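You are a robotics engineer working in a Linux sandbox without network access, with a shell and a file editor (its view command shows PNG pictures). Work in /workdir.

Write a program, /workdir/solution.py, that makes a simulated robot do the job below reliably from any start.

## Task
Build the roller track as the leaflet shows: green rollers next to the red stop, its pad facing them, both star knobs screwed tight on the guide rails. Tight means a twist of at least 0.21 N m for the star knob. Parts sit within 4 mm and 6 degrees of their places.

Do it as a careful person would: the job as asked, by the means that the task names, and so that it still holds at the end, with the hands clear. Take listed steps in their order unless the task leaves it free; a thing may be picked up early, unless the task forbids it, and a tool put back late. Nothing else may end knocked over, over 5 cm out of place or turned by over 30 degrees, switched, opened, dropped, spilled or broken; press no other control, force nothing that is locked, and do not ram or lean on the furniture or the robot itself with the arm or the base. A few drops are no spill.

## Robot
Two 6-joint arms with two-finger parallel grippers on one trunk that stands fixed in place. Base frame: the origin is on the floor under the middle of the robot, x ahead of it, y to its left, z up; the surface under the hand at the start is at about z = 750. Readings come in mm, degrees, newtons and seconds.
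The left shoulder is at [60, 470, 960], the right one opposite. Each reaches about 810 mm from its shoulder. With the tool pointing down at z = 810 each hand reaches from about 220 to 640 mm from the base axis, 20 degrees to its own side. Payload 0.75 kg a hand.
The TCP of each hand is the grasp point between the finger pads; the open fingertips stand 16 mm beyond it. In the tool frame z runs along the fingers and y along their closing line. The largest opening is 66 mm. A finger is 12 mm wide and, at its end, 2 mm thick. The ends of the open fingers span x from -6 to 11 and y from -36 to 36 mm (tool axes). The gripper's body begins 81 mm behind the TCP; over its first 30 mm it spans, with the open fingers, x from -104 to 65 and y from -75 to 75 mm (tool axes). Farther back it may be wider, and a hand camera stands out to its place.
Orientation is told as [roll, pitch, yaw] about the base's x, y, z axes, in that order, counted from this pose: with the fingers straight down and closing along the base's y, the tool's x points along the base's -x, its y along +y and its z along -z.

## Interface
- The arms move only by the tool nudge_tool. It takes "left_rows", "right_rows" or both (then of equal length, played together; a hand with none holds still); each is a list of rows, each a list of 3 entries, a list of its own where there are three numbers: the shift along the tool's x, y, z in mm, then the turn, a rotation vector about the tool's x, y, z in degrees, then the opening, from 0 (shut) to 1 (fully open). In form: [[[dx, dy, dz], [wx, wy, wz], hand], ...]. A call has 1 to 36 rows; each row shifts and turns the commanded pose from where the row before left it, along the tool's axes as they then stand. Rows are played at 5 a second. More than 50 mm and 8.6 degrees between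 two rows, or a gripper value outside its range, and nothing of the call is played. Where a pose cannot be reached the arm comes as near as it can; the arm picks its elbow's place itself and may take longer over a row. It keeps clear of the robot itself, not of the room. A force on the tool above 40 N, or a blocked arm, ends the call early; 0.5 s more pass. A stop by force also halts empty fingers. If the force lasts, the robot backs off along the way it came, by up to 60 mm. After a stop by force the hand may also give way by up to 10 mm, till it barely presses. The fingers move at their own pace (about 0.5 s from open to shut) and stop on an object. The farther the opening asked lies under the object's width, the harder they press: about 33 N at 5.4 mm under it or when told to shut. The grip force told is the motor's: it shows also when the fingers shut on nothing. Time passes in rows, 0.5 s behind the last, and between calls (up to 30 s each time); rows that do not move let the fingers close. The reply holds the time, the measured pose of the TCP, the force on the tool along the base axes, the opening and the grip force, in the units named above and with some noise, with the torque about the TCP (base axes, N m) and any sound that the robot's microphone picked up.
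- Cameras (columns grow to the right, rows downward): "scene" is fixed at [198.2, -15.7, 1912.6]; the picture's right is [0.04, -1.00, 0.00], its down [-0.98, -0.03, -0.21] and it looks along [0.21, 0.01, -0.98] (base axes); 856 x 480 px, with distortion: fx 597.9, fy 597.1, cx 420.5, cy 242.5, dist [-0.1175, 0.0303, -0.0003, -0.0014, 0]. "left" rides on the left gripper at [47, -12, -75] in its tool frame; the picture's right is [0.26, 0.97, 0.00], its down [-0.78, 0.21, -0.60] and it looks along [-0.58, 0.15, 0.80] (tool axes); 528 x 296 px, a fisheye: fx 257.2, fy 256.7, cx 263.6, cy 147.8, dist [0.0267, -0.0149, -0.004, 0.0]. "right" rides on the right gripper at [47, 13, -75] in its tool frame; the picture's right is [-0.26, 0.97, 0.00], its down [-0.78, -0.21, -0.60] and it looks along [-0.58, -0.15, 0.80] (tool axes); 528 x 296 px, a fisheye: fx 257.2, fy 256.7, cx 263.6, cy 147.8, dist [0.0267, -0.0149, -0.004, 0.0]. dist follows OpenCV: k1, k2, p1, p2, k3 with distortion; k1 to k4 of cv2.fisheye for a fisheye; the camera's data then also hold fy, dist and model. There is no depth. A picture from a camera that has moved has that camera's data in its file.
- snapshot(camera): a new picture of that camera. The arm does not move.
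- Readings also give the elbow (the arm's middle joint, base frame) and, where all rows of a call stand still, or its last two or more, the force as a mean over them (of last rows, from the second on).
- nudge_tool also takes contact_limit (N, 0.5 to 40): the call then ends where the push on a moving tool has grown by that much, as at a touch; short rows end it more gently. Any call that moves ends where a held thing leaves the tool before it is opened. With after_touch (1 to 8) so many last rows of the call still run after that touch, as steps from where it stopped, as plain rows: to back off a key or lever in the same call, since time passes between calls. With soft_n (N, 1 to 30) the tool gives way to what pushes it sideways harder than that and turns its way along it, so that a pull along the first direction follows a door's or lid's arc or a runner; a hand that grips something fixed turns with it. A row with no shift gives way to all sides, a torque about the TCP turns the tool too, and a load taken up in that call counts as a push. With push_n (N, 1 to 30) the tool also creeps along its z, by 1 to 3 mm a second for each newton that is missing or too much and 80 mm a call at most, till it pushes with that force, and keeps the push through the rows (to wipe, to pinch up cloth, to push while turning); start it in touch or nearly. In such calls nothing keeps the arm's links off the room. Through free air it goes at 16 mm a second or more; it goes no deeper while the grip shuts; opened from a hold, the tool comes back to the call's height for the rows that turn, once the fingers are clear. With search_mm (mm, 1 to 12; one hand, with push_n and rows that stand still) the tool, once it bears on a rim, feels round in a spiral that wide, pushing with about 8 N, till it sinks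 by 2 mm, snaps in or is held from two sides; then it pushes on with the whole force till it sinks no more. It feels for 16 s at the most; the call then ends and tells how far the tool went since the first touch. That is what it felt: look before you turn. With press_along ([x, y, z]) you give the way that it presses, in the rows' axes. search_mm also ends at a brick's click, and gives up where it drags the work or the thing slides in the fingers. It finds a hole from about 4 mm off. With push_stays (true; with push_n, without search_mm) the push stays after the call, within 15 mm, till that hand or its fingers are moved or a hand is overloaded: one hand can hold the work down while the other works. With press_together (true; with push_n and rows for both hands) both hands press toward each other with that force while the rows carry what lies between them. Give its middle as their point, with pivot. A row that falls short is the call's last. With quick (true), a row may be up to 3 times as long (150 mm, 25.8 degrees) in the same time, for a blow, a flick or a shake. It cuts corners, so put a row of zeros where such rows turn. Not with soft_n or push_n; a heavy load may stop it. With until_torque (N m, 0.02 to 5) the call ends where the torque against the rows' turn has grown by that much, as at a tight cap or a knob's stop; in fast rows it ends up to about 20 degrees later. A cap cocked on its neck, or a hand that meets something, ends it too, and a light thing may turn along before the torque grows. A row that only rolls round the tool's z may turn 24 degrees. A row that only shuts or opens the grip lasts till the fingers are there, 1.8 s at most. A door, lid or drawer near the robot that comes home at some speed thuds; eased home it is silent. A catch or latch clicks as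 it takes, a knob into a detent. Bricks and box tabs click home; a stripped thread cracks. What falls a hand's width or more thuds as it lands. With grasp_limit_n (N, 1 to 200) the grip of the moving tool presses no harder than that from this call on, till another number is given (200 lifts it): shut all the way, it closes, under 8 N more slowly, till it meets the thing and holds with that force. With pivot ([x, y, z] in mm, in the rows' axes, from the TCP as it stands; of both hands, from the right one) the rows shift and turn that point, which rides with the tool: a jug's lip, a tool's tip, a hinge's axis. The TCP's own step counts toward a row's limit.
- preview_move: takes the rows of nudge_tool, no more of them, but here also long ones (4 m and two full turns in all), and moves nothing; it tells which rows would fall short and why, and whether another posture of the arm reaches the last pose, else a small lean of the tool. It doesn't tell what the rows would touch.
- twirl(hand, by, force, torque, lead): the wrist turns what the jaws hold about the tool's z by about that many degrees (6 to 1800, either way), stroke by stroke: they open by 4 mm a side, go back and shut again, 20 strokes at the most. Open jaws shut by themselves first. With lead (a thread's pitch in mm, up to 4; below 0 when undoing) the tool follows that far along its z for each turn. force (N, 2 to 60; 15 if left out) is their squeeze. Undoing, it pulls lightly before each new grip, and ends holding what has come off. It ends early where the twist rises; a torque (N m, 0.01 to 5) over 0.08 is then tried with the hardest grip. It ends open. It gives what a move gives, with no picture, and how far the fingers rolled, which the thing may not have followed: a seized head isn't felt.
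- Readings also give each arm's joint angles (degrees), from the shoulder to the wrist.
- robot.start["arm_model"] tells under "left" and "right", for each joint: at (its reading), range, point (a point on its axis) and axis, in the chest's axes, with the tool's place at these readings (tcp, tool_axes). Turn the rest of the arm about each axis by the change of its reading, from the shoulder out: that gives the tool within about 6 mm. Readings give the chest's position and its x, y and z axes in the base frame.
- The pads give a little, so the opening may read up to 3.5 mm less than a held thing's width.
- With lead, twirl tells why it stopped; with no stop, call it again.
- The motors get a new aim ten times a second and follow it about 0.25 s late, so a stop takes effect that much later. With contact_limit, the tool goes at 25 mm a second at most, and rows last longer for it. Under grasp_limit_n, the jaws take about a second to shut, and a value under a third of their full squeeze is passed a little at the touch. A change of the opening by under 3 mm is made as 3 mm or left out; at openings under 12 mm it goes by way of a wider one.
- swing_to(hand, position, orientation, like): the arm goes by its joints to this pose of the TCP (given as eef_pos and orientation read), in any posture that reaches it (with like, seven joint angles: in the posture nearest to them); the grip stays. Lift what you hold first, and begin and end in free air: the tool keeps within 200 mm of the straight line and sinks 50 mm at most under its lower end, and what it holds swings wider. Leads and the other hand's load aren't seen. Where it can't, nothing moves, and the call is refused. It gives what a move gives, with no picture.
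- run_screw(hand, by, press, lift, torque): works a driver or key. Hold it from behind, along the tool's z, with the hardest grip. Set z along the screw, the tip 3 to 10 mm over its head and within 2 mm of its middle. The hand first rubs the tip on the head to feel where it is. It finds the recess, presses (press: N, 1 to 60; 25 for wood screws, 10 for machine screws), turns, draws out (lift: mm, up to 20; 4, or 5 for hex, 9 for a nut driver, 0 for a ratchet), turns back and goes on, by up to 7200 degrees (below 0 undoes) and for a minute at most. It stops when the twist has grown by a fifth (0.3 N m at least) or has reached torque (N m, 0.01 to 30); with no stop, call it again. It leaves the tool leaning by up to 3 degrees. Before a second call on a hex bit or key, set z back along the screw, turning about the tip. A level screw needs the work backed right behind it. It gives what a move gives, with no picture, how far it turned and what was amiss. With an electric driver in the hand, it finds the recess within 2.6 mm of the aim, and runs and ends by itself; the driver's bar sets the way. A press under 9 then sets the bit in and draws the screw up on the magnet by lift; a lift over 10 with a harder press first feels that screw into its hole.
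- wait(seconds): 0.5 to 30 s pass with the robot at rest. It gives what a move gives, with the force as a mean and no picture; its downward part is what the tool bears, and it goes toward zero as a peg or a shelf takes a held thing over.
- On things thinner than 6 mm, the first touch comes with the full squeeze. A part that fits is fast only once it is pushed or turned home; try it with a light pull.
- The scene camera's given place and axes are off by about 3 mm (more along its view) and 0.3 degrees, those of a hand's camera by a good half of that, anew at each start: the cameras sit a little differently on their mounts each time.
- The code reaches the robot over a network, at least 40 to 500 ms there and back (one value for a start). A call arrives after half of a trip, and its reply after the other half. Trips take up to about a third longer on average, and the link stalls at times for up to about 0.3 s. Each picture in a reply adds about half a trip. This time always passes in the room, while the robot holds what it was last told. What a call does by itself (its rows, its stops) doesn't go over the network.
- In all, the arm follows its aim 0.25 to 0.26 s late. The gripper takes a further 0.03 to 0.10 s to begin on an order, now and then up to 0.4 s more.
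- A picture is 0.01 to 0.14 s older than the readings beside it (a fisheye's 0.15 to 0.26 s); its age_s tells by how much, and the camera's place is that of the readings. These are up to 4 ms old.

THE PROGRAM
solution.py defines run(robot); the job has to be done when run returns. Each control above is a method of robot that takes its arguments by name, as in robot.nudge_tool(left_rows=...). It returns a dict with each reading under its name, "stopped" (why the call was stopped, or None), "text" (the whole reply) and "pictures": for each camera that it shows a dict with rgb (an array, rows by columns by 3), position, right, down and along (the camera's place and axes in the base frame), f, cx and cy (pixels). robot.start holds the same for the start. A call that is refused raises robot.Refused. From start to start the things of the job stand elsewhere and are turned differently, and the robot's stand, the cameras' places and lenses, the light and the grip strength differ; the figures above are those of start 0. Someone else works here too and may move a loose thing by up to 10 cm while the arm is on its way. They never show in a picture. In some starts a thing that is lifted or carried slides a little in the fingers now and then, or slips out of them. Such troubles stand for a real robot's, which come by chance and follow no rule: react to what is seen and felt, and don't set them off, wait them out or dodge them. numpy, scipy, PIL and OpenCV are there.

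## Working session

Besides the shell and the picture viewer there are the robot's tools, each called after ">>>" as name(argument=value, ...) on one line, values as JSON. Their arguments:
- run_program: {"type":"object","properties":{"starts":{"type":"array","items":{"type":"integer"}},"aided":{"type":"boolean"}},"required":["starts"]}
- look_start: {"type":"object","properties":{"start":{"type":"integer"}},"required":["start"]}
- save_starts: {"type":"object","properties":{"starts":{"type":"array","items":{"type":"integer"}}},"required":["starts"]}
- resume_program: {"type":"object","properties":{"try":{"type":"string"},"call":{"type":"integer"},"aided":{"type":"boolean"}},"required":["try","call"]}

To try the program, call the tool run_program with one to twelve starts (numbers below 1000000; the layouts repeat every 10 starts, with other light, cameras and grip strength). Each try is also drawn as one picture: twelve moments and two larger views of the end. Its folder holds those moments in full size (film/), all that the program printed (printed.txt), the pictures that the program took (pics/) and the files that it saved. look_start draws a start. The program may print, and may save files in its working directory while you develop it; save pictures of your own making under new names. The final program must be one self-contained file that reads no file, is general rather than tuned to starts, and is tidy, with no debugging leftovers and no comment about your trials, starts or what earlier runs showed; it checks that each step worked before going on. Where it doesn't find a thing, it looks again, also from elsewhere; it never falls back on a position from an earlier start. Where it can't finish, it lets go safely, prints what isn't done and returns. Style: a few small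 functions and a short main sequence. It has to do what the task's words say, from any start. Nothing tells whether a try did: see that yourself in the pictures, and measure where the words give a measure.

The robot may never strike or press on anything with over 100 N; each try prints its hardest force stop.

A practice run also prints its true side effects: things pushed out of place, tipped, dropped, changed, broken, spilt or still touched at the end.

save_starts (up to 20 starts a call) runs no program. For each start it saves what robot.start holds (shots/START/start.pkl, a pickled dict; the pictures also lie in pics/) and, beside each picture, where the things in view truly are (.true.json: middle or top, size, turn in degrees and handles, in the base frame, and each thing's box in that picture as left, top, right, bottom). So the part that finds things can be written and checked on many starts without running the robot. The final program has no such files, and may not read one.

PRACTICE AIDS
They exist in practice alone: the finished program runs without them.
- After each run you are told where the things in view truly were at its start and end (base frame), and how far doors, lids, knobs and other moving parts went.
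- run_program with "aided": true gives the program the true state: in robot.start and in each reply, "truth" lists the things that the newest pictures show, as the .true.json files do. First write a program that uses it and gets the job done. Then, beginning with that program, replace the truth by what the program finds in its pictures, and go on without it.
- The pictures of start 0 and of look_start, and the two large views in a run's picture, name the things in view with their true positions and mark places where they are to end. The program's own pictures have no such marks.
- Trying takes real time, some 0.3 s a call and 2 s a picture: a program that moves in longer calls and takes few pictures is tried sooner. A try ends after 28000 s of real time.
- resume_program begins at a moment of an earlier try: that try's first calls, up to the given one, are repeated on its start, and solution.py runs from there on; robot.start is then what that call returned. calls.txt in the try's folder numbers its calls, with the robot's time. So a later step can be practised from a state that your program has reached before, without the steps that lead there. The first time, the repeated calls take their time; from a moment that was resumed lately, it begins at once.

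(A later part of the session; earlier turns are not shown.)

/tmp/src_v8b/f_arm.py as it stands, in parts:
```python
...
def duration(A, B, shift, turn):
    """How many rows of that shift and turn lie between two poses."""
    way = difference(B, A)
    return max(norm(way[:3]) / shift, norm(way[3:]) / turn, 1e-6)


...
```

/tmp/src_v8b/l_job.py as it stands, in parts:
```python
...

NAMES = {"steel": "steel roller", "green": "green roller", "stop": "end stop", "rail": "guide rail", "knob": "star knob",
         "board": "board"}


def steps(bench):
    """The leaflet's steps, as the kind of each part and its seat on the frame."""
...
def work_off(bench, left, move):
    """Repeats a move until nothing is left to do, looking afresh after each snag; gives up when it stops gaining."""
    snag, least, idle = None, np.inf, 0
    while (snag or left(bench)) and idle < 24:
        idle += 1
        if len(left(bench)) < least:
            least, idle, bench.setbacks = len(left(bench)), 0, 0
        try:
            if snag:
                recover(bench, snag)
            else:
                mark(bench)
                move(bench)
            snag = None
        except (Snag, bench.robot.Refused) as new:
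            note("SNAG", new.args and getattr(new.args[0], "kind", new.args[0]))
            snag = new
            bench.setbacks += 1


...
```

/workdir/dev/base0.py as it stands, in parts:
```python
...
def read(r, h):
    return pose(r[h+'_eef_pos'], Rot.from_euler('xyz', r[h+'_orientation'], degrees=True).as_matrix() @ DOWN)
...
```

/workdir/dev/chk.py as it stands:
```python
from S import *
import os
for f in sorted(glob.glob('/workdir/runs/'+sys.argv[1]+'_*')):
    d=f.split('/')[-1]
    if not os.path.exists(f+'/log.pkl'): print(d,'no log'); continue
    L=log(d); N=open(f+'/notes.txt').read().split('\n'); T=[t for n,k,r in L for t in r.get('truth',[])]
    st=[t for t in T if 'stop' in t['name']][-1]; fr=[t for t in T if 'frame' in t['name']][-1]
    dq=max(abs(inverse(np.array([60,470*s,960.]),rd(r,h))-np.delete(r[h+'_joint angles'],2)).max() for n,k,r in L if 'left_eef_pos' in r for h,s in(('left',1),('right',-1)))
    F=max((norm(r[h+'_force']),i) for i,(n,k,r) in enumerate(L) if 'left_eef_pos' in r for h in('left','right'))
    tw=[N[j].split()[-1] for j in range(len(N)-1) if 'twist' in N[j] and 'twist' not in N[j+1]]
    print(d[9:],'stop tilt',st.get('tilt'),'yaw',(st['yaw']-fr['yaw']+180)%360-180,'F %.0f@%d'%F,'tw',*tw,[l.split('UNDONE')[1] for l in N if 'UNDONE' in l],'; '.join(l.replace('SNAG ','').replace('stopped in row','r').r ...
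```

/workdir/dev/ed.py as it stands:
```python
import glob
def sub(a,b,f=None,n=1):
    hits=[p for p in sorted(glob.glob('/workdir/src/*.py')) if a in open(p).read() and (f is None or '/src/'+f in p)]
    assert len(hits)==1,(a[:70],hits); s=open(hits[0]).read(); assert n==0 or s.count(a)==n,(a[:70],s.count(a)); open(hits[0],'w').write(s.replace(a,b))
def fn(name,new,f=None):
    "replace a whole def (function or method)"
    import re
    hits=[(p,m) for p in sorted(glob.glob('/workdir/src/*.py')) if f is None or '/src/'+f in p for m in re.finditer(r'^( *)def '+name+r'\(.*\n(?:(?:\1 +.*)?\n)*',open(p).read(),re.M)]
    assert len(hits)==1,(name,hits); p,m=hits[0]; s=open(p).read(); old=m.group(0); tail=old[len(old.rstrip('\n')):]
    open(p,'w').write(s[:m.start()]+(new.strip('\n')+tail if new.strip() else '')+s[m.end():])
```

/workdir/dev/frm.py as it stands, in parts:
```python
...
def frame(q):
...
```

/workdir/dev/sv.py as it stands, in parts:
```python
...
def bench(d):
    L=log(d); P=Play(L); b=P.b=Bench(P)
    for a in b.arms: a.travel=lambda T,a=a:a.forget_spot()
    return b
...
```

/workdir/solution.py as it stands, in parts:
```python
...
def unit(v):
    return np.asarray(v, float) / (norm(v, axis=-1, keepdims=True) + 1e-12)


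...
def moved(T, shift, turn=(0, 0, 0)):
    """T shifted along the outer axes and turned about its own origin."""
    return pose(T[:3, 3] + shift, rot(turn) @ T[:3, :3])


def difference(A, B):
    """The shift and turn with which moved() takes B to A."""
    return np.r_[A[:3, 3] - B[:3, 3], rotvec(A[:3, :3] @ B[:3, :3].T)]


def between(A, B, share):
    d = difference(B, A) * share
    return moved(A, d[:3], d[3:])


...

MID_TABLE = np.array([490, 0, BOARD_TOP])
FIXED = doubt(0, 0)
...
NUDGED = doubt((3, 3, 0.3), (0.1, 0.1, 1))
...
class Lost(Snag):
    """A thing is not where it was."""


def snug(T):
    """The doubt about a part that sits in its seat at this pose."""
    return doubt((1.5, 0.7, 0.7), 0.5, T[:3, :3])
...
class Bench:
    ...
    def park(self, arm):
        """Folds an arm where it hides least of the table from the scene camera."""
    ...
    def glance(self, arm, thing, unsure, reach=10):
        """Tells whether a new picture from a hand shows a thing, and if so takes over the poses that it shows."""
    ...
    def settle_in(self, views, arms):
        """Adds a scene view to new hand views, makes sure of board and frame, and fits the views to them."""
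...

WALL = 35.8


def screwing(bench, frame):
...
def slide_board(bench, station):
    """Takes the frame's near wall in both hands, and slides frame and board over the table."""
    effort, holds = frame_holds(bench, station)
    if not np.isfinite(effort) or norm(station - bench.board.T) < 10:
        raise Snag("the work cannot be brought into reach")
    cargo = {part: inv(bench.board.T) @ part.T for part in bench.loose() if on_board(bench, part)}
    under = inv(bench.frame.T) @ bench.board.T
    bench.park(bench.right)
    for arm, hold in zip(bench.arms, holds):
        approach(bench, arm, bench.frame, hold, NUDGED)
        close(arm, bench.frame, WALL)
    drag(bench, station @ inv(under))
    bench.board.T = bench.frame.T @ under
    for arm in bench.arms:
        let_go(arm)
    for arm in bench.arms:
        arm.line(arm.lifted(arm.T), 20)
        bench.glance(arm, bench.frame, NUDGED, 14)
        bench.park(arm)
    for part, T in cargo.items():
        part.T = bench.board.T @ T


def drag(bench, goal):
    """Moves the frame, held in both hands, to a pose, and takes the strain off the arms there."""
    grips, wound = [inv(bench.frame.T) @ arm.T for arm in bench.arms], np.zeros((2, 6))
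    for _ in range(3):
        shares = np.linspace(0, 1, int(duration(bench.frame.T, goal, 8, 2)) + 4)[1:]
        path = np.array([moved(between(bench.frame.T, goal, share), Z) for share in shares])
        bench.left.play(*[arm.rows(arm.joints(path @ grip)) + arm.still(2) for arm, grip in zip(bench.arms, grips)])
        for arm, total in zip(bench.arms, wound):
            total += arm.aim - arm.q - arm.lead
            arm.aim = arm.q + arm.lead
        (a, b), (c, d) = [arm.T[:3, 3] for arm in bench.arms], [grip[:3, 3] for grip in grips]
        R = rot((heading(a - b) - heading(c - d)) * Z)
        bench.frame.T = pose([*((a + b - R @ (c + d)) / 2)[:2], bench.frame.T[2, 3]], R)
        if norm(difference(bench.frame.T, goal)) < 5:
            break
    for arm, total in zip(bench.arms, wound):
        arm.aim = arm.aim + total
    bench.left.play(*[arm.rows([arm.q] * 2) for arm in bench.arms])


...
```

View /tmp/trunkmask.png

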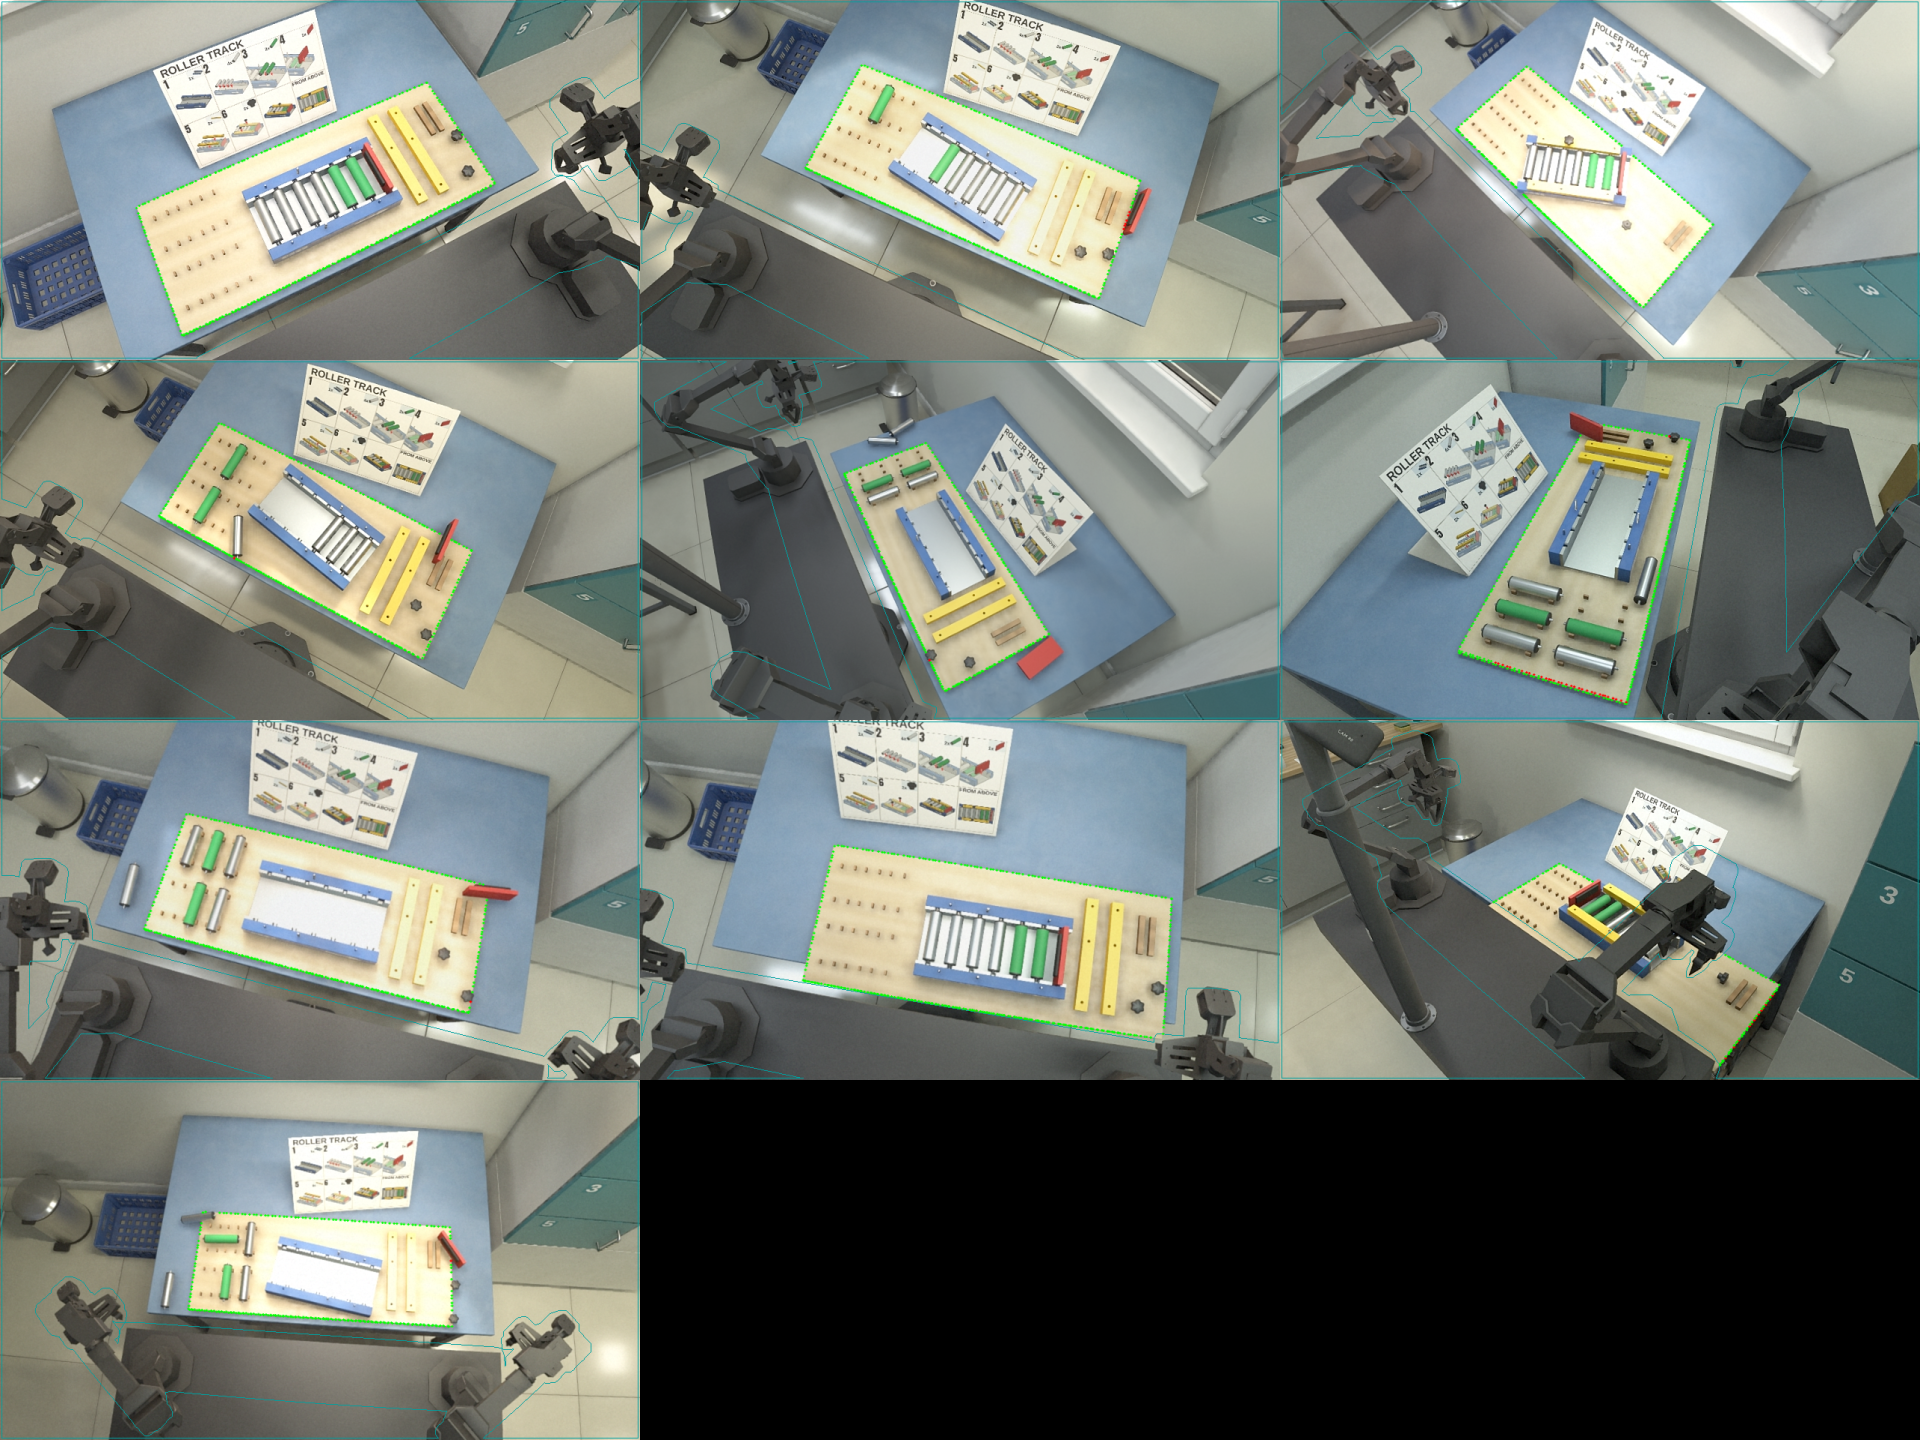

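```bash
cd /workdir/dev; python3 - <<'E'
from ed import *
sub('''        bench.glance(arm, bench.frame, NUDGED, 14)
        bench.park(arm)
''','''        bench.glance(arm, bench.frame, NUDGED, 14)
        bench.park(arm)
    bench.settle_in([], [])
''')
sub('''    for _ in range(3):
        shares = np.linspace(0, 1, int(duration(bench.frame.T, goal, 8, 2)) + 4)[1:]
        path = np.array([moved(between(bench.frame.T, goal, share), Z) for share in shares])
''','''    pull = max(unit(difference(bench.frame.T, goal)[:2])[0], 0)
    for height in (1 - RISE * pull, 1, 1):
        shares = np.linspace(0, 1, int(duration(bench.frame.T, goal, 8, 2)) + 4)[1:]
        path = np.array([moved(between(bench.frame.T, goal, share), height * Z) for share in shares])
''')
sub('''WALL = 35.8
''','''WALL = 35.8
RISE = 12.0  # how far the soft arms would rise as they pull, taking the frame's weight off the board
''')
sub('''    """A thing is not where it was."""
''','''    """A thing is not where it was."""

    def __str__(self):
        return f"a {NAMES[self.args[0].kind] if self.args else 'part'} is not where it was thought to be"
''')
sub('''NAMES = {"steel": "steel roller", "green": "green roller", "stop": "end stop", "rail": "guide rail", "knob": "star knob",
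         "board": "board"}


''','',f='l_')
sub('''MID_TABLE = np.array''','''NAMES = {"steel": "steel roller", "green": "green roller", "stop": "red stop", "rail": "guide rail", "knob": "star knob",
         "board": "board", "frame": "frame"}
MID_TABLE = np.array''')
sub('''            snag = new
''','''            print("Looking again, since", new)
            snag = new
''')
E
head -8 ../src/l_job.py; grep -n "raise Snag(trouble)" -B6 ../src/f_arm.py; grep -h SNAG ../runs/024*/notes.txt | cut -d' ' -f2- | cut -c1-150 | sort | uniq -c | sort -rn | head -30; ./go 11; python3 -c "import ast;ast.parse(open('/workdir/solution.py').read())"
```

```text
# ---------------------------------------------------------------- the job

def steps(bench):
    """The leaflet's steps, as the kind of each part and its seat on the frame."""
    def base(seat):
        return (bench.frame.T @ seat)[:3, 3]

    rollers = [pose((x, 0, 42.5), rot(90 * Z)) for x in NOTCHES]
134-        for first in range(0, count, 36):
135-            reply = self.call("nudge_tool", **{hand: r[first:first + 36] for hand, r in both.items()}, **options)
136-            trouble = reply["stopped"] or next((key for key in reply if "out of reach" in key), None)
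137-            if trouble:
138-                for arm in [self, self.other][:len(both)]:
139-                    arm.aim = arm.q
140:                raise Snag(trouble)
      7 SNAG knob
      2 SNAG stopped in row 4 (right hand): the held thing left the tool; the commanded pose is now the measured one
      2 SNAG stopped in row 4 (left hand): the held thing left the tool; the commanded pose is now the measured one
      1 SNAG the part is not plainly in its place
      1 SNAG stopped in row 15 (left hand): the held thing left the tool; the commanded pose is now the measured one
      1 SNAG stopped in row 13 (right hand): the held thing left the tool; the commanded pose is now the measured one
      1 SNAG steel
```

```bash
cd /workdir/dev; python3 - <<'E'
from ed import *
sub('print("Looking again, since", new)','print("Looking again after a snag:", new)')
E
./go 11
```

```text
(no output)
```

>>> run_program(starts=[209,149,148,141,143,145], aided=true)

```text
start 209: the program ran to its end; ended at 1149 s after 564 calls; force stops 0; side effects: none; picture: runs/026_start209/film.png
truly, at the start (base frame, mm): blue track frame middle [404.0, -24.0, 803.0], turned 80.0 degrees; steel roller middle [365.0, 244.0, 777.0], turned -90.0 degrees; steel roller middle [326.0, 512.0, 765.0], turned -91.0 degrees; steel roller middle [525.0, 244.0, 777.0], turned -90.0 degrees; steel roller middle [595.0, 441.0, 775.0], turned 9.0 degrees; green brake roller middle [365.0, 309.0, 777.0], turned -90.0 degrees; green brake roller middle [520.0, 344.0, 777.0], turned 3.0 degrees; red end stop middle [527.0, -456.0, 792.0], turned -56.0 degrees; yellow guide rail middle [445.0, -256.0, 772.0], turned -180.0 degrees; yellow guide rail middle [445.0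, -322.0, 772.0], turned -180.0 degrees; star knob middle [288.0, -467.0, 775.0], turned 64.0 degrees; star knob middle [409.0, -479.0, 763.0], turned -53.0 degrees; roller track board middle [445.0, -20.0, 762.0], turned -90.0 degrees
truly, at the end (base frame, mm): blue track frame middle [390.0, -23.0, 803.0], turned 79.0 degrees; steel roller middle [362.0, -170.0, 805.0], turned 79.0 degrees; steel roller middle [392.0, -17.0, 805.0], turned 79.0 degrees; steel roller middle [372.0, -120.0, 805.0], turned -101.0 degrees; steel roller middle [382.0, -68.0, 805.0], turned 79.0 degrees; green brake roller middle [400.0, 34.0, 805.0], turned 79.0 degrees; green brake roller middle [411.0, 85.0, 805.0], turned 80.0 degrees; red end stop middle [419.0, 126.0, 822.0], turned 79.0 degrees; yellow guide rail middle [469.0, -38.0, 822.0], turned 79.0 degrees; yellow guide rail middle [312.0, -8.0, 822.0], turned 79.0 degrees; star knob middle [306.0, -38.0, 845.0], turned -39.0 degrees; star knob middle [463.0, -67.0, 845.0], turned -178.0 degrees
truly, parts that move: middle left locker door turns from 0 (shut) to 100 (open) degrees: 0 at the start, 0 to 0 on the way, 0 at the end
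Looking again after a snag: the part is not plainly in its place
Looking again after a snag: a star knob is not where it was thought to be

start 149: the program ran to its end; ended at 1114 s after 539 calls; force stops 0; side effects: none; picture: runs/026_start149/film.png
truly, at the start (base frame, mm): blue track frame middle [404.0, -24.0, 803.0], turned 80.0 degrees; steel roller middle [365.0, 244.0, 777.0], turned -90.0 degrees; steel roller middle [326.0, 512.0, 765.0], turned -91.0 degrees; steel roller middle [525.0, 244.0, 777.0], turned -90.0 degrees; steel roller middle [596.0, 441.0, 775.0], turned 9.0 degrees; green brake roller middle [365.0, 309.0, 777.0], turned -90.0 degrees; green brake roller middle [520.0, 344.0, 777.0], turned 3.0 degrees; red end stop middle [527.0, -457.0, 792.0], turned -56.0 degrees; yellow guide rail middle [445.0, -256.0, 772.0], turned -180.0 degrees; yellow guide rail middle [445.0, -322.0, 772.0], turned -180.0 degrees; star knob middle [288.0, -467.0, 775.0], turned 64.0 degrees; star knob middle [409.0, -479.0, 763.0], turned -53.0 degrees; roller track board middle [445.0, -20.0, 762.0], turned -90.0 degrees; leaflet middle [764.0, -98.0, 883.0], turned -82.0 degrees
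truly, at the end (base frame, mm): blue track frame middle [386.0, -26.0, 803.0], turned 79.0 degrees; steel roller middle [357.0, -173.0, 805.0], turned 79.0 degrees; steel roller middle [389.0, -20.0, 805.0], turned 79.0 degrees; steel roller middle [366.0, -122.0, 805.0], turned -101.0 degrees; steel roller middle [379.0, -71.0, 805.0], turned 79.0 degrees; green brake roller middle [398.0, 31.0, 805.0], turned 79.0 degrees; green brake roller middle [408.0, 81.0, 805.0], turned 79.0 degrees; red end stop middle [419.0, 123.0, 822.0], turned 78.0 degrees; yellow guide rail middle [465.0, -42.0, 822.0], turned 79.0 degrees; yellow guide rail middle [309.0, -10.0, 822.0], turned 79.0 degrees; star knob middle [459.0, -72.0, 845.0], turned -157.0 degrees; star knob middle [302.0, -40.0, 845.0], turned -55.0 degrees
truly, parts that move: middle left locker door turns from 0 (shut) to 100 (open) degrees: 0 at the start, 0 to 0 on the way, 0 at the end

start 148: the program ran to its end; ended at 1128 s after 607 calls; force stops 0; side effects: none; picture: runs/026_start148/film.png
truly, at the start (base frame, mm): blue track frame middle [487.0, 64.0, 803.0], turned 87.0 degrees; steel roller middle [365.0, 294.0, 777.0], turned -90.0 degrees; steel roller middle [405.0, 587.0, 765.0], turned -125.0 degrees; steel roller middle [525.0, 295.0, 777.0], turned -90.0 degrees; steel roller middle [575.0, 585.0, 765.0], turned -125.0 degrees; green brake roller middle [365.0, 359.0, 777.0], turned -90.0 degrees; green brake roller middle [525.0, 360.0, 777.0], turned -90.0 degrees; red end stop middle [461.0, -436.0, 780.0], turned -81.0 degrees; yellow guide rail middle [445.0, -206.0, 772.0], turned -180.0 degrees; yellow guide rail middle [445.0, -272.0, 772.0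], turned -180.0 degrees; star knob middle [357.0, -491.0, 763.0], turned 107.0 degrees; star knob middle [379.0, -344.0, 775.0], turned -126.0 degrees; roller track board middle [445.0, 30.0, 762.0], turned -90.0 degrees
truly, at the end (base frame, mm): blue track frame middle [470.0, 63.0, 803.0], turned 87.0 degrees; steel roller middle [463.0, -86.0, 805.0], turned 87.0 degrees; steel roller middle [468.0, 17.0, 805.0], turned 87.0 degrees; steel roller middle [466.0, -35.0, 805.0], turned -93.0 degrees; steel roller middle [470.0, 70.0, 805.0], turned -93.0 degrees; green brake roller middle [472.0, 122.0, 805.0], turned 87.0 degrees; green brake roller middle [476.0, 173.0, 805.0], turned -93.0 degrees; red end stop middle [479.0, 215.0, 822.0], turned 87.0 degrees; yellow guide rail middle [391.0, 68.0, 822.0], turned 87.0 degrees; yellow guide rail middle [550.0, 60.0, 822.0], turned 87.0 degrees; star knob middle [388.0, 38.0, 845.0], turned 129.0 degrees; star knob middle [548.0, 29.0, 845.0], turned 32.0 degrees
truly, parts that move: bottom left locker door turns from 0 (shut) to 100 (open) degrees: 0 at the start, 0 to 0 on the way, 0 at the end; middle left locker door turns from 0 (shut) to 100 (open) degrees: 0 at the start, 0 to 0 on the way, 0 at the end
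Looking again after a snag: a star knob is not where it was thought to be
Looking again after a snag: a star knob is not where it was thought to be

start 141: the program ran to its end; ended at 1379 s after 767 calls; force stops 0; side effects: none; picture: runs/026_start141/film.png
truly, at the start (base frame, mm): blue track frame middle [521.0, 4.0, 803.0], turned 81.0 degrees; steel roller middle [465.0, 244.0, 777.0], turned -90.0 degrees; steel roller middle [471.0, 571.0, 765.0], turned -114.0 degrees; steel roller middle [625.0, 244.0, 777.0], turned -90.0 degrees; steel roller middle [549.0, 491.0, 765.0], turned -53.0 degrees; green brake roller middle [465.0, 309.0, 777.0], turned -90.0 degrees; green brake roller middle [625.0, 309.0, 777.0], turned -90.0 degrees; red end stop middle [627.0, -478.0, 780.0], turned -95.0 degrees; yellow guide rail middle [545.0, -256.0, 772.0], turned -180.0 degrees; yellow guide rail middle [545.0, -322.0, 772.0], turned -180.0 degrees; star knob middle [460.0, -373.0, 775.0], turned 1.0 degrees; star knob middle [485.0, -446.0, 775.0], turned 0.0 degrees; roller track board middle [545.0, -20.0, 762.0], turned -90.0 degrees
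truly, at the end (base frame, mm): blue track frame middle [505.0, 3.0, 803.0], turned 81.0 degrees; steel roller middle [481.0, -145.0, 805.0], turned 80.0 degrees; steel roller middle [505.0, 10.0, 805.0], turned 80.0 degrees; steel roller middle [490.0, -94.0, 805.0], turned 81.0 degrees; steel roller middle [499.0, -42.0, 805.0], turned 80.0 degrees; green brake roller middle [515.0, 60.0, 805.0], turned -99.0 degrees; green brake roller middle [523.0, 112.0, 805.0], turned -100.0 degrees; red end stop middle [530.0, 153.0, 822.0], turned 81.0 degrees; yellow guide rail middle [427.0, 17.0, 822.0], turned 81.0 degrees; yellow guide rail middle [584.0, -9.0, 822.0], turned 81.0 degrees; star knob middle [579.0, -40.0, 845.0], turned -93.0 degrees; star knob middle [421.0, -13.0, 845.0], turned -100.0 degrees

start 143: the program ran to its end; ended at 1102 s after 580 calls; force stops 0; side effects: none; picture: runs/026_start143/film.png
truly, at the start (base frame, mm): blue track frame middle [561.0, 34.0, 803.0], turned 79.0 degrees; steel roller middle [465.0, 294.0, 777.0], turned -90.0 degrees; steel roller middle [504.0, 477.0, 777.0], turned -89.0 degrees; steel roller middle [625.0, 294.0, 777.0], turned -90.0 degrees; steel roller middle [694.0, 469.0, 777.0], turned 3.0 degrees; green brake roller middle [465.0, 359.0, 777.0], turned -90.0 degrees; green brake roller middle [625.0, 359.0, 777.0], turned -90.0 degrees; red end stop middle [700.0, -321.0, 792.0], turned -89.0 degrees; yellow guide rail middle [545.0, -206.0, 772.0], turned -180.0 degrees; yellow guide rail middle [545.0, -272.0, 772.0], turned -180.0 degrees; star knob middle [432.0, -392.0, 775.0], turned 126.0 degrees; star knob middle [493.0, -330.0, 775.0], turned 3.0 degrees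; roller track board middle [545.0, 30.0, 762.0], turned -90.0 degrees
truly, at the end (base frame, mm): blue track frame middle [543.0, 33.0, 803.0], turned 79.0 degrees; steel roller middle [513.0, -114.0, 805.0], turned -101.0 degrees; steel roller middle [535.0, -13.0, 805.0], turned -101.0 degrees; steel roller middle [525.0, -63.0, 805.0], turned 79.0 degrees; steel roller middle [545.0, 39.0, 805.0], turned -101.0 degrees; green brake roller middle [556.0, 89.0, 805.0], turned -101.0 degrees; green brake roller middle [563.0, 142.0, 805.0], turned -101.0 degrees; red end stop middle [572.0, 183.0, 822.0], turned 79.0 degrees; yellow guide rail middle [465.0, 49.0, 822.0], turned 79.0 degrees; yellow guide rail middle [622.0, 18.0, 822.0], turned 79.0 degrees; star knob middle [459.0, 19.0, 845.0], turned 130.0 degrees; star knob middle [616.0, -12.0, 845.0], turned -114.0 degrees
truly, parts that move: middle left locker door turns from 0 (shut) to 100 (open) degrees: 0 at the start, 0 to 0 on the way, 0 at the end; bottom left locker door turns from 0 (shut) to 100 (open) degrees: 0 at the start, 0 to 0 on the way, 0 at the end

start 145: the program ran to its end; ended at 936 s after 499 calls; force stops 0; side effects: none; picture: runs/026_start145/film.png
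truly, at the start (base frame, mm): blue track frame middle [425.0, -20.0, 803.0], turned -90.0 degrees; steel roller middle [291.0, 149.0, 777.0], turned -1.0 degrees; steel roller middle [365.0, 374.0, 777.0], turned -90.0 degrees; steel roller middle [525.0, 244.0, 777.0], turned -90.0 degrees; steel roller middle [525.0, 374.0, 777.0], turned -90.0 degrees; green brake roller middle [365.0, 309.0, 777.0], turned -90.0 degrees; green brake roller middle [525.0, 309.0, 777.0], turned -90.0 degrees; red end stop middle [605.0, -397.0, 792.0], turned 66.0 degrees; yellow guide rail middle [445.0, -256.0, 772.0], turned -180.0 degrees; yellow guide rail middle [445.0, -322.0, 772.0], turned -180.0 degrees; star knob middle [318.0, -444.0, 775.0], turned 165.0 degrees; star knob middle [393.0, -383.0, 775.0], turned 24.0 degrees; roller track board middle [445.0, -20.0, 762.0], turned -90.0 degrees
truly, at the end (base frame, mm): blue track frame middle [410.0, -20.0, 803.0], turned -91.0 degrees; steel roller middle [411.0, -26.0, 805.0], turned 89.0 degrees; steel roller middle [410.0, 78.0, 805.0], turned 89.0 degrees; steel roller middle [412.0, 26.0, 805.0], turned -91.0 degrees; steel roller middle [411.0, 130.0, 805.0], turned -91.0 degrees; green brake roller middle [409.0, -130.0, 805.0], turned -91.0 degrees; green brake roller middle [407.0, -78.0, 805.0], turned -91.0 degrees; red end stop middle [409.0, -172.0, 822.0], turned -91.0 degrees; yellow guide rail middle [329.0, -19.0, 822.0], turned -91.0 degrees; yellow guide rail middle [489.0, -21.0, 822.0], turned -91.0 degrees; star knob middle [330.0, 11.0, 845.0], turned 93.0 degrees; star knob middle [490.0, 9.0, 845.0], turned -85.0 degrees
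```

```bash
cd /workdir/dev; sed -i "s#^fs=.*#fs=sorted(glob.glob('/workdir/runs/026_*/log.pkl'))#" /tmp/slip.py; ./two /tmp/slip.py | sort; python3 chk.py 026; grep -h "again" ../runs/026_start14[1359]/notes.txt; grep -E "MARK|leg|slide|choose" ../runs/026_start141/notes.txt | cut -c1-110 | grep -v MARK
```

```text
026_start141 fr [-106. -116.] slip [-2.  0.] F [10. 31.  9.] | fr [ 90. 116.] slip [1. 1.] F [ -8. -36.  -3.]
026_start143 fr [-102. -182.] slip [-2. -2.] F [ 7. 30.  8.] | fr [ 86. 181.] slip [0. 1.] F [ -4. -34.   4.]
026_start145 fr [ -69. -113.] slip [-3. -1.] F [ 8. 34. 10.] | fr [ 54. 114.] slip [0. 1.] F [ -6. -33.  -7.]
026_start148 fr [ -59. -192.] slip [-2. -4.] F [ 8. 30.  2.] | fr [ 42. 191.] slip [0. 1.] F [ -0. -33.  -4.]
026_start149 fr [-62. -42.] slip [-4. -2.] F [16. 27. 11.] | fr [44. 40.] slip [-1.  2.] F [ -8. -30.   4.]
026_start209 fr [-63. -43.] slip [-3. -1.] F [17. 26. 13.] | fr [49. 44.] slip [1. 1.] F [ -7. -30.   6.]
141 stop tilt 0 yaw 0.0 F 32@753 tw 0.36 0.50 [' []'] 
143 stop tilt 0 yaw 0.0 F 32@566 tw 0.49 0.37 [' []'] 
145 stop tilt 0 yaw 0.0 F 29@156 tw 0.39 0.37 [' []'] 
148 stop tilt 0 yaw 0.0 F 28@593 tw 0.40 0.54 [' []'] 447 knob; 484 knob
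149 stop tilt 0 yaw -1.0 F 28@525 tw 0.38 0.40 [' []'] 
209 stop tilt 0 yaw 0.0 F 30@549 tw 0.25 0.48 0.39 [' []'] 128 is not plainly in its place; 241 knob
543   again board [ 0. -0.4 0. -0. 0. 0.3] 0.95
543   again frame [-0.5 -0.1 0. -0. 0. 0.2] 0.86
767   again board [-0.3 -0.3 0. -0. 0. 0.1] 0.97
767   again frame [ 0.2 0.1 0. -0. 0. 0.2] 0.77
345   again board [-1.6 1. 0. 0. -0. -0.2] 0.94
345   again frame [-0.8 -1.3 0. 0. -0. 0.1] 0.83
580   again board [-1.4 -1.1 0. 0. -0. 0.3] 0.94
580   again frame [-0.6 -0.8 0. 0. -0. 0.1] 0.79
272   again board [-0. 3.4 0. -0. 0. -0. ] 0.77
272   again frame [ 0.1 0.7 0. -0. -0. 0.1] 0.86
499   again board [ 1.7 -0.5 -0. -0. 0. 0. ] 0.96
499   again frame [ 1.4 0.6 0. -0. 0. -0.1] 0.79
290   again board [ 0.2 1.6 -0. 0. 0. -0.2] 0.97
290   again frame [-0. 0. 0. 0. 0. 0.] 0.86
539   again board [-0.8 0.6 -0. 0. 0. 0.1] 0.97
539   again frame [-0.4 -0.2 0. 0. 0. 0.1] 0.81
30 choose steel inf 0
30 choose steel 19.66 2
30 leg left steel 30 [469. 240. 778.] [401. 110. 777.]
49 choose steel 24.71 1
49 choose steel 17.57 2
49 leg left steel 30 [399. 108. 777.] [401. 110. 777.]
67 choose steel inf 0
67 choose steel 17.92 2
67 leg left steel 30 [400. 110. 776.] [401. 110. 777.]
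86 choose steel 9.88 1
86 leg right steel 30 [400. 109. 777.] [ 503. -149. 805.]
112 choose steel inf 0
112 choose steel 20.36 2
112 leg left steel 30 [630. 240. 777.] [401. 95. 777.]
134 choose steel inf 0
134 choose steel 18.39 2
134 leg left steel 30 [397. 94. 776.] [401. 110. 777.]
152 choose steel inf 0
152 choose steel 18.36 2
152 leg left steel 30 [397. 111. 776.] [401. 110. 777.]
170 choose steel inf 0
170 choose steel 18.63 2
170 leg left steel 30 [402. 108. 776.] [401. 110. 777.]
187 choose steel inf 0
187 choose steel 18.32 2
187 leg left steel 30 [400. 109. 776.] [401. 110. 777.]
206 choose steel inf 0
206 choose steel 18.33 2
206 leg left steel 30 [400. 110. 776.] [401. 110. 777.]
225 choose steel inf 0
225 choose steel 18.60 2
225 leg left steel 30 [399. 107. 776.] [401. 110. 777.]
245 choose steel inf 0
245 choose steel 18.59 2
245 leg left steel 30 [402. 108. 777.] [401. 110. 777.]
262 choose steel inf 0
262 choose steel 18.59 2
262 leg left steel 30 [399. 108. 776.] [401. 110. 777.]
279 choose steel inf 0
279 choose steel 17.93 2
279 leg left steel 30 [404. 108. 777.] [401. 95. 777.]
297 choose steel inf 0
297 choose steel 17.75 2
297 leg left steel 30 [402. 95. 777.] [401. 97. 777.]
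315 choose steel 9.93 1
315 leg right steel 30 [400. 98. 777.] [512. -98. 804.]
364 choose steel 14.29 1
364 leg left steel 30 [554. 487. 766.] [519. -46. 804.]
387 choose steel 12.84 1
387 leg left steel 30 [475. 567. 766.] [527. 5. 804.]
413 choose green 8.22 1
413 leg left green 30 [470. 305. 777.] [535. 56. 805.]
437 choose green 7.91 1
437 leg left green 30 [631. 305. 777.] [543. 108. 805.]
463 choose stop inf 0
463 choose stop 20.85 2
463 leg right stop 20 [ 632. -488. 780.] [402. 49. 792.]
483 choose stop 3.10 1
483 leg left stop 20 [401. 50. 792.] [551. 153. 823.]
510 slide [551.3 -24.4] [ 445.7 -140. ] [np.float64(89.00300501674788), np.float64(-121.5)]
543 choose rail 8.68 1
543 leg right rail 30 [ 446. -379. 772.] [ 341. -105. 822.]
573 choose rail 9.94 1
573 leg right rail 30 [ 446. -445. 773.] [ 500. -129. 822.]
599 choose knob 9.50 1
599 leg right knob 30 [ 362. -497. 776.] [ 495. -159. 852.]
670 choose knob 10.36 1
670 leg right knob 33 [ 387. -570. 776.] [ 337. -135. 852.]
735 slide [ 447.4 -141.2] [538.7 -25.2] [np.float64(89.00300501674788), np.float64(-121.5)]
```

```bash
cd /workdir/dev; cat ../src/j_routes.py; sed -n 1,200p ../runs/026_start141/notes.txt | awk '$1>=128 && $1<=172' | cut -c1-150
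```

```text
# ---------------------------------------------------------------- grasps and routes

PLAY = 10.0  # how much wider than a part the fingers open
REGRIP = 6.0  # the effort of changing the grip
# Where parts can be held: closing axis, width, the point between the pads, and how far the tips reach past that point.
ROLLER_HOLDS = [(Y, 30, (x, 0, 0), 9) for x in (0, -30, 30)] + [(Y, 30, (0, 0, 0), 6)]
HOLDS = {
    "steel": ROLLER_HOLDS, "green": ROLLER_HOLDS,
    "knob": [(axis, width, (0, 0, z), bite) for axis, head in ((Y, 30), (X, 33))
             for width, z, bite in ((head, 6, 7), (head, 0.5, 5), (17.2, -8, 6))],
    "rail": [(Y, 30, (x, 0, 2), 6) for x in (-30, -15)] + [(Z, 20, (x, 0, 0), 4) for x in (-35, 35)],
    "stop": [(Y, 20, (x, 4, 16), 8) for x in (-35, -15, 0, 15, 35)] + [(Y, 12, (x, 0, -16), 8) for x in (-35, 0, 35)]
            + [(Z, 60, (x, y, 0), 5) for x in (-40, 0, 40) for y in (-2, 2)],
}
ROLLER_TURNS = [spin @ turned(a * X) for spin in spins(180) for a in range(-40, 41, 10)]
SAME = {"steel": ROLLER_TURNS, "green": ROLLER_TURNS, "knob": spins(60), "rail": spins(360), "stop": spins(360)}
MEETINGS = [pose((x, 0, 990)) @ yaw @ turned(pitch * Y) @ turned(roll * X)
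            for x in (400,) for yaw in spins(30) for pitch in range(-75, 76, 30) for roll in range(0, 360, 30)]

Grasp = namedtuple("Grasp", "tool width effort")
Leg = namedtuple("Leg", "arm grasp start end")


@functools.cache
def grasps(kind):
    """The ways to hold a part, as poses of the tool on the part."""
    found = []
    for (axis, width, point, bite), side, tilt in itertools.product(HOLDS[kind], (1, -1), range(0, 360, 15)):
        across = rot(tilt * axis) @ np.roll(axis, 1)
        R = np.column_stack([across, side * axis, np.cross(across, side * axis)])
        tool = pose(point, R) @ pose((bite - 16) * Z)
        lever = norm(np.cross(point, axis)) * (4 if kind in ROLLERS else 1)
        askance = abs(apply(tool, (47, 0, -75))[0]) * (kind != "knob")
        fingers, body = (SHAPES[kind].distance(apply(tool, p)).min() for p in (finger_points(width), BODY_POINTS))
        if fingers > -0.5 and body > 8 and (kind not in ROLLERS or R[2, 2] < -0.4):
            found.append(Grasp(tool, width, (lever / 30) ** 2 + 4 / bite + askance / 50 + 3 * R[0, 2] ** 2 * (kind != "knob")))
    return found


def hand_balls(grasp):
    """Middles and radii of balls that cover an open hand."""
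    finger = np.array([(2, 2, 10, 10), (2, 6, -6, 13), (0, 12, -25, 19), (-12, 17, -52, 22), (14, 17, -52, 22)])
    balls = [(finger + (0, grasp.width / 2 + PLAY / 2, 0, 0)) * (1, side, 1, 1) for side in (1, -1)]
    balls += [(0, y, -97, 34) for y in (-52, 0, 52)] + [(x, 0, -104, 38) for x in (-78, -40)] + [(48, 0, -88, 32)]
    balls = np.vstack(balls + [(0, 0, z, 52) for z in (-140, -200)])
    return apply(grasp.tool, balls[:, :3]), balls[:, 3]


def clashes(these, those):
    """The effort of having two hands in these and those grasps at once; infinite where they would touch."""
    middles, radii = (np.concatenate(x) for x in zip(*map(hand_balls, those)))
    gaps = np.array([(cdist(middles, m) - r - radii[:, None]).reshape(len(those), -1).min(1) for m, r in map(hand_balls, these)])
    return np.where(gaps > 0, 3 * np.exp(-abs(gaps) / 10), np.inf)


def free_spots(bench, part, room, rests):
    """Poses in which a part can be set down on the board, clear of all else, in its first so many ways of lying."""
    spots = []
    for tilt, height, period in RESTS[part.kind][:rests]:
        middles = apply(bench.board.T, box(range(-150, 151, 15), range(-420, 421, 15), [height]))
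        for spin in spins(30, period):
            R = (spin @ turned(tilt))[:3, :3]
            outline = cells(middles[:, None] + part.shape.points[::20] @ R.T)
            free = middles[((abs(room.heights[outline] - BOARD_TOP) < 3) & (room.far[outline] < BOARD_TOP + 3)).all(1)]
            spots += [pose(middle, R) for middle in bench.chance.permutation(free)[:80 // rests]]
    return spots


class Routes:
    """The easiest ways to get a part into each grasp of each arm, by setting it down or handing it over if need be."""

    def __init__(self, bench, part, regrips):
        if part.kind in ROLLERS:
            part.T = part.T @ turned(heading(part.T[2, 2:0:-1] * (1, -1)) * X)
        self.bench, self.part, self.room = bench, part, bench.room(part)
        self.grasps = grasps(part.kind) + [arm.grasp for arm in bench.arms if arm.part is part]
        self.nodes = list(itertools.product(bench.arms, self.grasps))
        count = len(self.nodes)
        graph = np.full((count + 1, count + 1), np.inf)
        self.places, self.via = [part.T], np.zeros(graph.shape, int)
        held = [arm.part is part and arm.grasp is grasp for arm, grasp in self.nodes]
        graph[-1, :-1] = np.where(held, 1, np.inf) if any(held) else self.efforts([part.T]).min(1)
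        if regrips:
            meeting = np.full((count, count), np.inf)
            meeting[:count // 2, count // 2:] = meeting[count // 2:, :count // 2] = clashes(self.grasps, self.grasps)
            self.connect(graph, free_spots(bench, part, self.room, 3 if part.kind == "knob" else 1), np.zeros((count, count)))
            self.connect(graph, MEETINGS[::len(SAME[part.kind]) | 1], meeting)
        graph[:, :-1] += [grasp.effort + bench.chance.uniform(0, max(bench.setbacks - 1, 0) * 3) for _, grasp in self.nodes]
        self.costs, self.before = dijkstra(graph, indices=count, return_predecessors=True)

    def efforts(self, places):
        """How hard it is to hold the part: by place, by the turn that leaves it the same, and by node."""
        if len(places) > 16:
            return np.concatenate([self.efforts(places[k:k + 16]) for k in range(0, len(places), 16)])
        tools, widths, _ = map(np.array, zip(*self.grasps))
        tools = (np.reshape(places, (-1, 1, 4, 4)) @ SAME[self.part.kind])[:, :, None] @ tools
        return np.concatenate([self.room.effort(arm, tools, np.minimum(widths + PLAY, WIDE_OPEN)) for arm in self.bench.arms], axis=2)

    def connect(self, graph, places, extra):
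        for T, efforts in zip(places, self.efforts(places).min(1)):
            able = np.flatnonzero(np.isfinite(efforts))
            pairs = np.ix_(able, able)
            costs = efforts[able, None] + efforts[able] + extra[pairs] + REGRIP
            self.via[pairs] = np.where(costs < graph[pairs], len(self.places), self.via[pairs])
            graph[pairs] = np.minimum(costs, graph[pairs])
            self.places.append(T)

    def best(self, goals, from_above=False):
        """The effort and the legs of the easiest route to any of the goals."""
        leans = np.array([angle(grasp.tool[:3, 2], -Z) for _, grasp in self.nodes])
        totals = self.costs[:-1] + 2 * self.efforts(goals) + from_above * (leans / 22) ** 4
        if not np.isfinite(totals).any():
            return np.inf, []
        goal, turn, node = np.unravel_index(totals.argmin(), totals.shape)
        turns = SAME[self.part.kind]
        legs, end = [], goals[goal] @ turns[turn]
        while True:
            before = self.before[node]
            place = self.places[self.via[before, node]]
            easiest = self.efforts([place])[0].argmin(0)
            legs.insert(0, Leg(*self.nodes[node], place @ turns[easiest[node]], end))
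            if before == len(self.nodes):
                return totals.min(), legs
            node, end = before, place @ turns[easiest[before]]


134   look steel [-3.6 -1.2 -0.3 0.4 0.1 -0. ] 0.81 65 arm [0.1 0.1 0. ]
134   placed [-4.8 -1.2 -0.3 0.4 0.1 -0. ]
134 MARK 1
134 choose steel inf 0
134 choose steel 18.39 2
134 leg left steel 30 [397. 94. 776.] [401. 110. 777.]
136   look steel [-0.4 -0.5 -0.3 0.1 0.1 -0.2] 0.84 67 arm [0. 0. 0.2]
138   look steel [ 0.4 0.3 -0.2 -0.3 0. 0.4] 0.88 48 arm [ 0. -0. 0.2]
141   at grasp [ 0.4 0.7 0.5 -0.1 -0. -0.4]
142   closed 29.10 30
143 MARK 1
145   slip? [-0.3 0.1 2.3 -0.1 2.6 0.3] 0.68 0.68
145   slip? [-0.6 0.2 2.4 -0. 2.6 0.3] 0.69 0.68
145   load [ 0.7 0.1 2.2 -0.1 1.8 0.4] 0.68 148
145   look board [-0. 0. -0. -0. 0. -0.] 0.79 15 arm [0. 0. 0.]
152   look steel [-4.1 0.7 -0.5 -0.1 0.1 -0.5] 0.84 68 arm [ 0.1 0. -0.1]
152   placed [-4.5 0.9 -0.4 -0.1 0.1 -0.5]
152 MARK 1
152 choose steel inf 0
152 choose steel 18.36 2
152 leg left steel 30 [397. 111. 776.] [401. 110. 777.]
154   look steel [-0.3 0.3 -0.2 0.1 0. -0. ] 0.85 68 arm [ 0. -0. 0.]
156   look steel [0.2 0.2 0. 0.1 0. 0.2] 0.79 49 arm [-0. -0.1 -0.1]
159   at grasp [ 0.1 0.2 1.1 0.2 -0.3 0.2]
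160   closed 29.10 30
161 MARK 1
163   load [ 0.8 0.2 -0.3 0. 1.1 0. ] 0.74 164
163   look board [ 0.1 0. -0. -0. 0. -0.1] 0.78 10 arm [ 0. 0.1 -0.1]
170   look steel [ 0.4 -2.3 -0.5 -0.1 0.1 -1. ] 0.85 68 arm [-0. 0.1 0.1]
170   placed [ 0.5 -2.4 -0.5 -0.1 0.1 -1. ]
170 MARK 1
170 choose steel inf 0
170 choose steel 18.63 2
170 leg left steel 30 [402. 108. 776.] [401. 110. 777.]
172   look steel [ 0.2 -0.2 -0.1 0.4 0.1 0.4] 0.85 67 arm [0. 0. 0.2]
```

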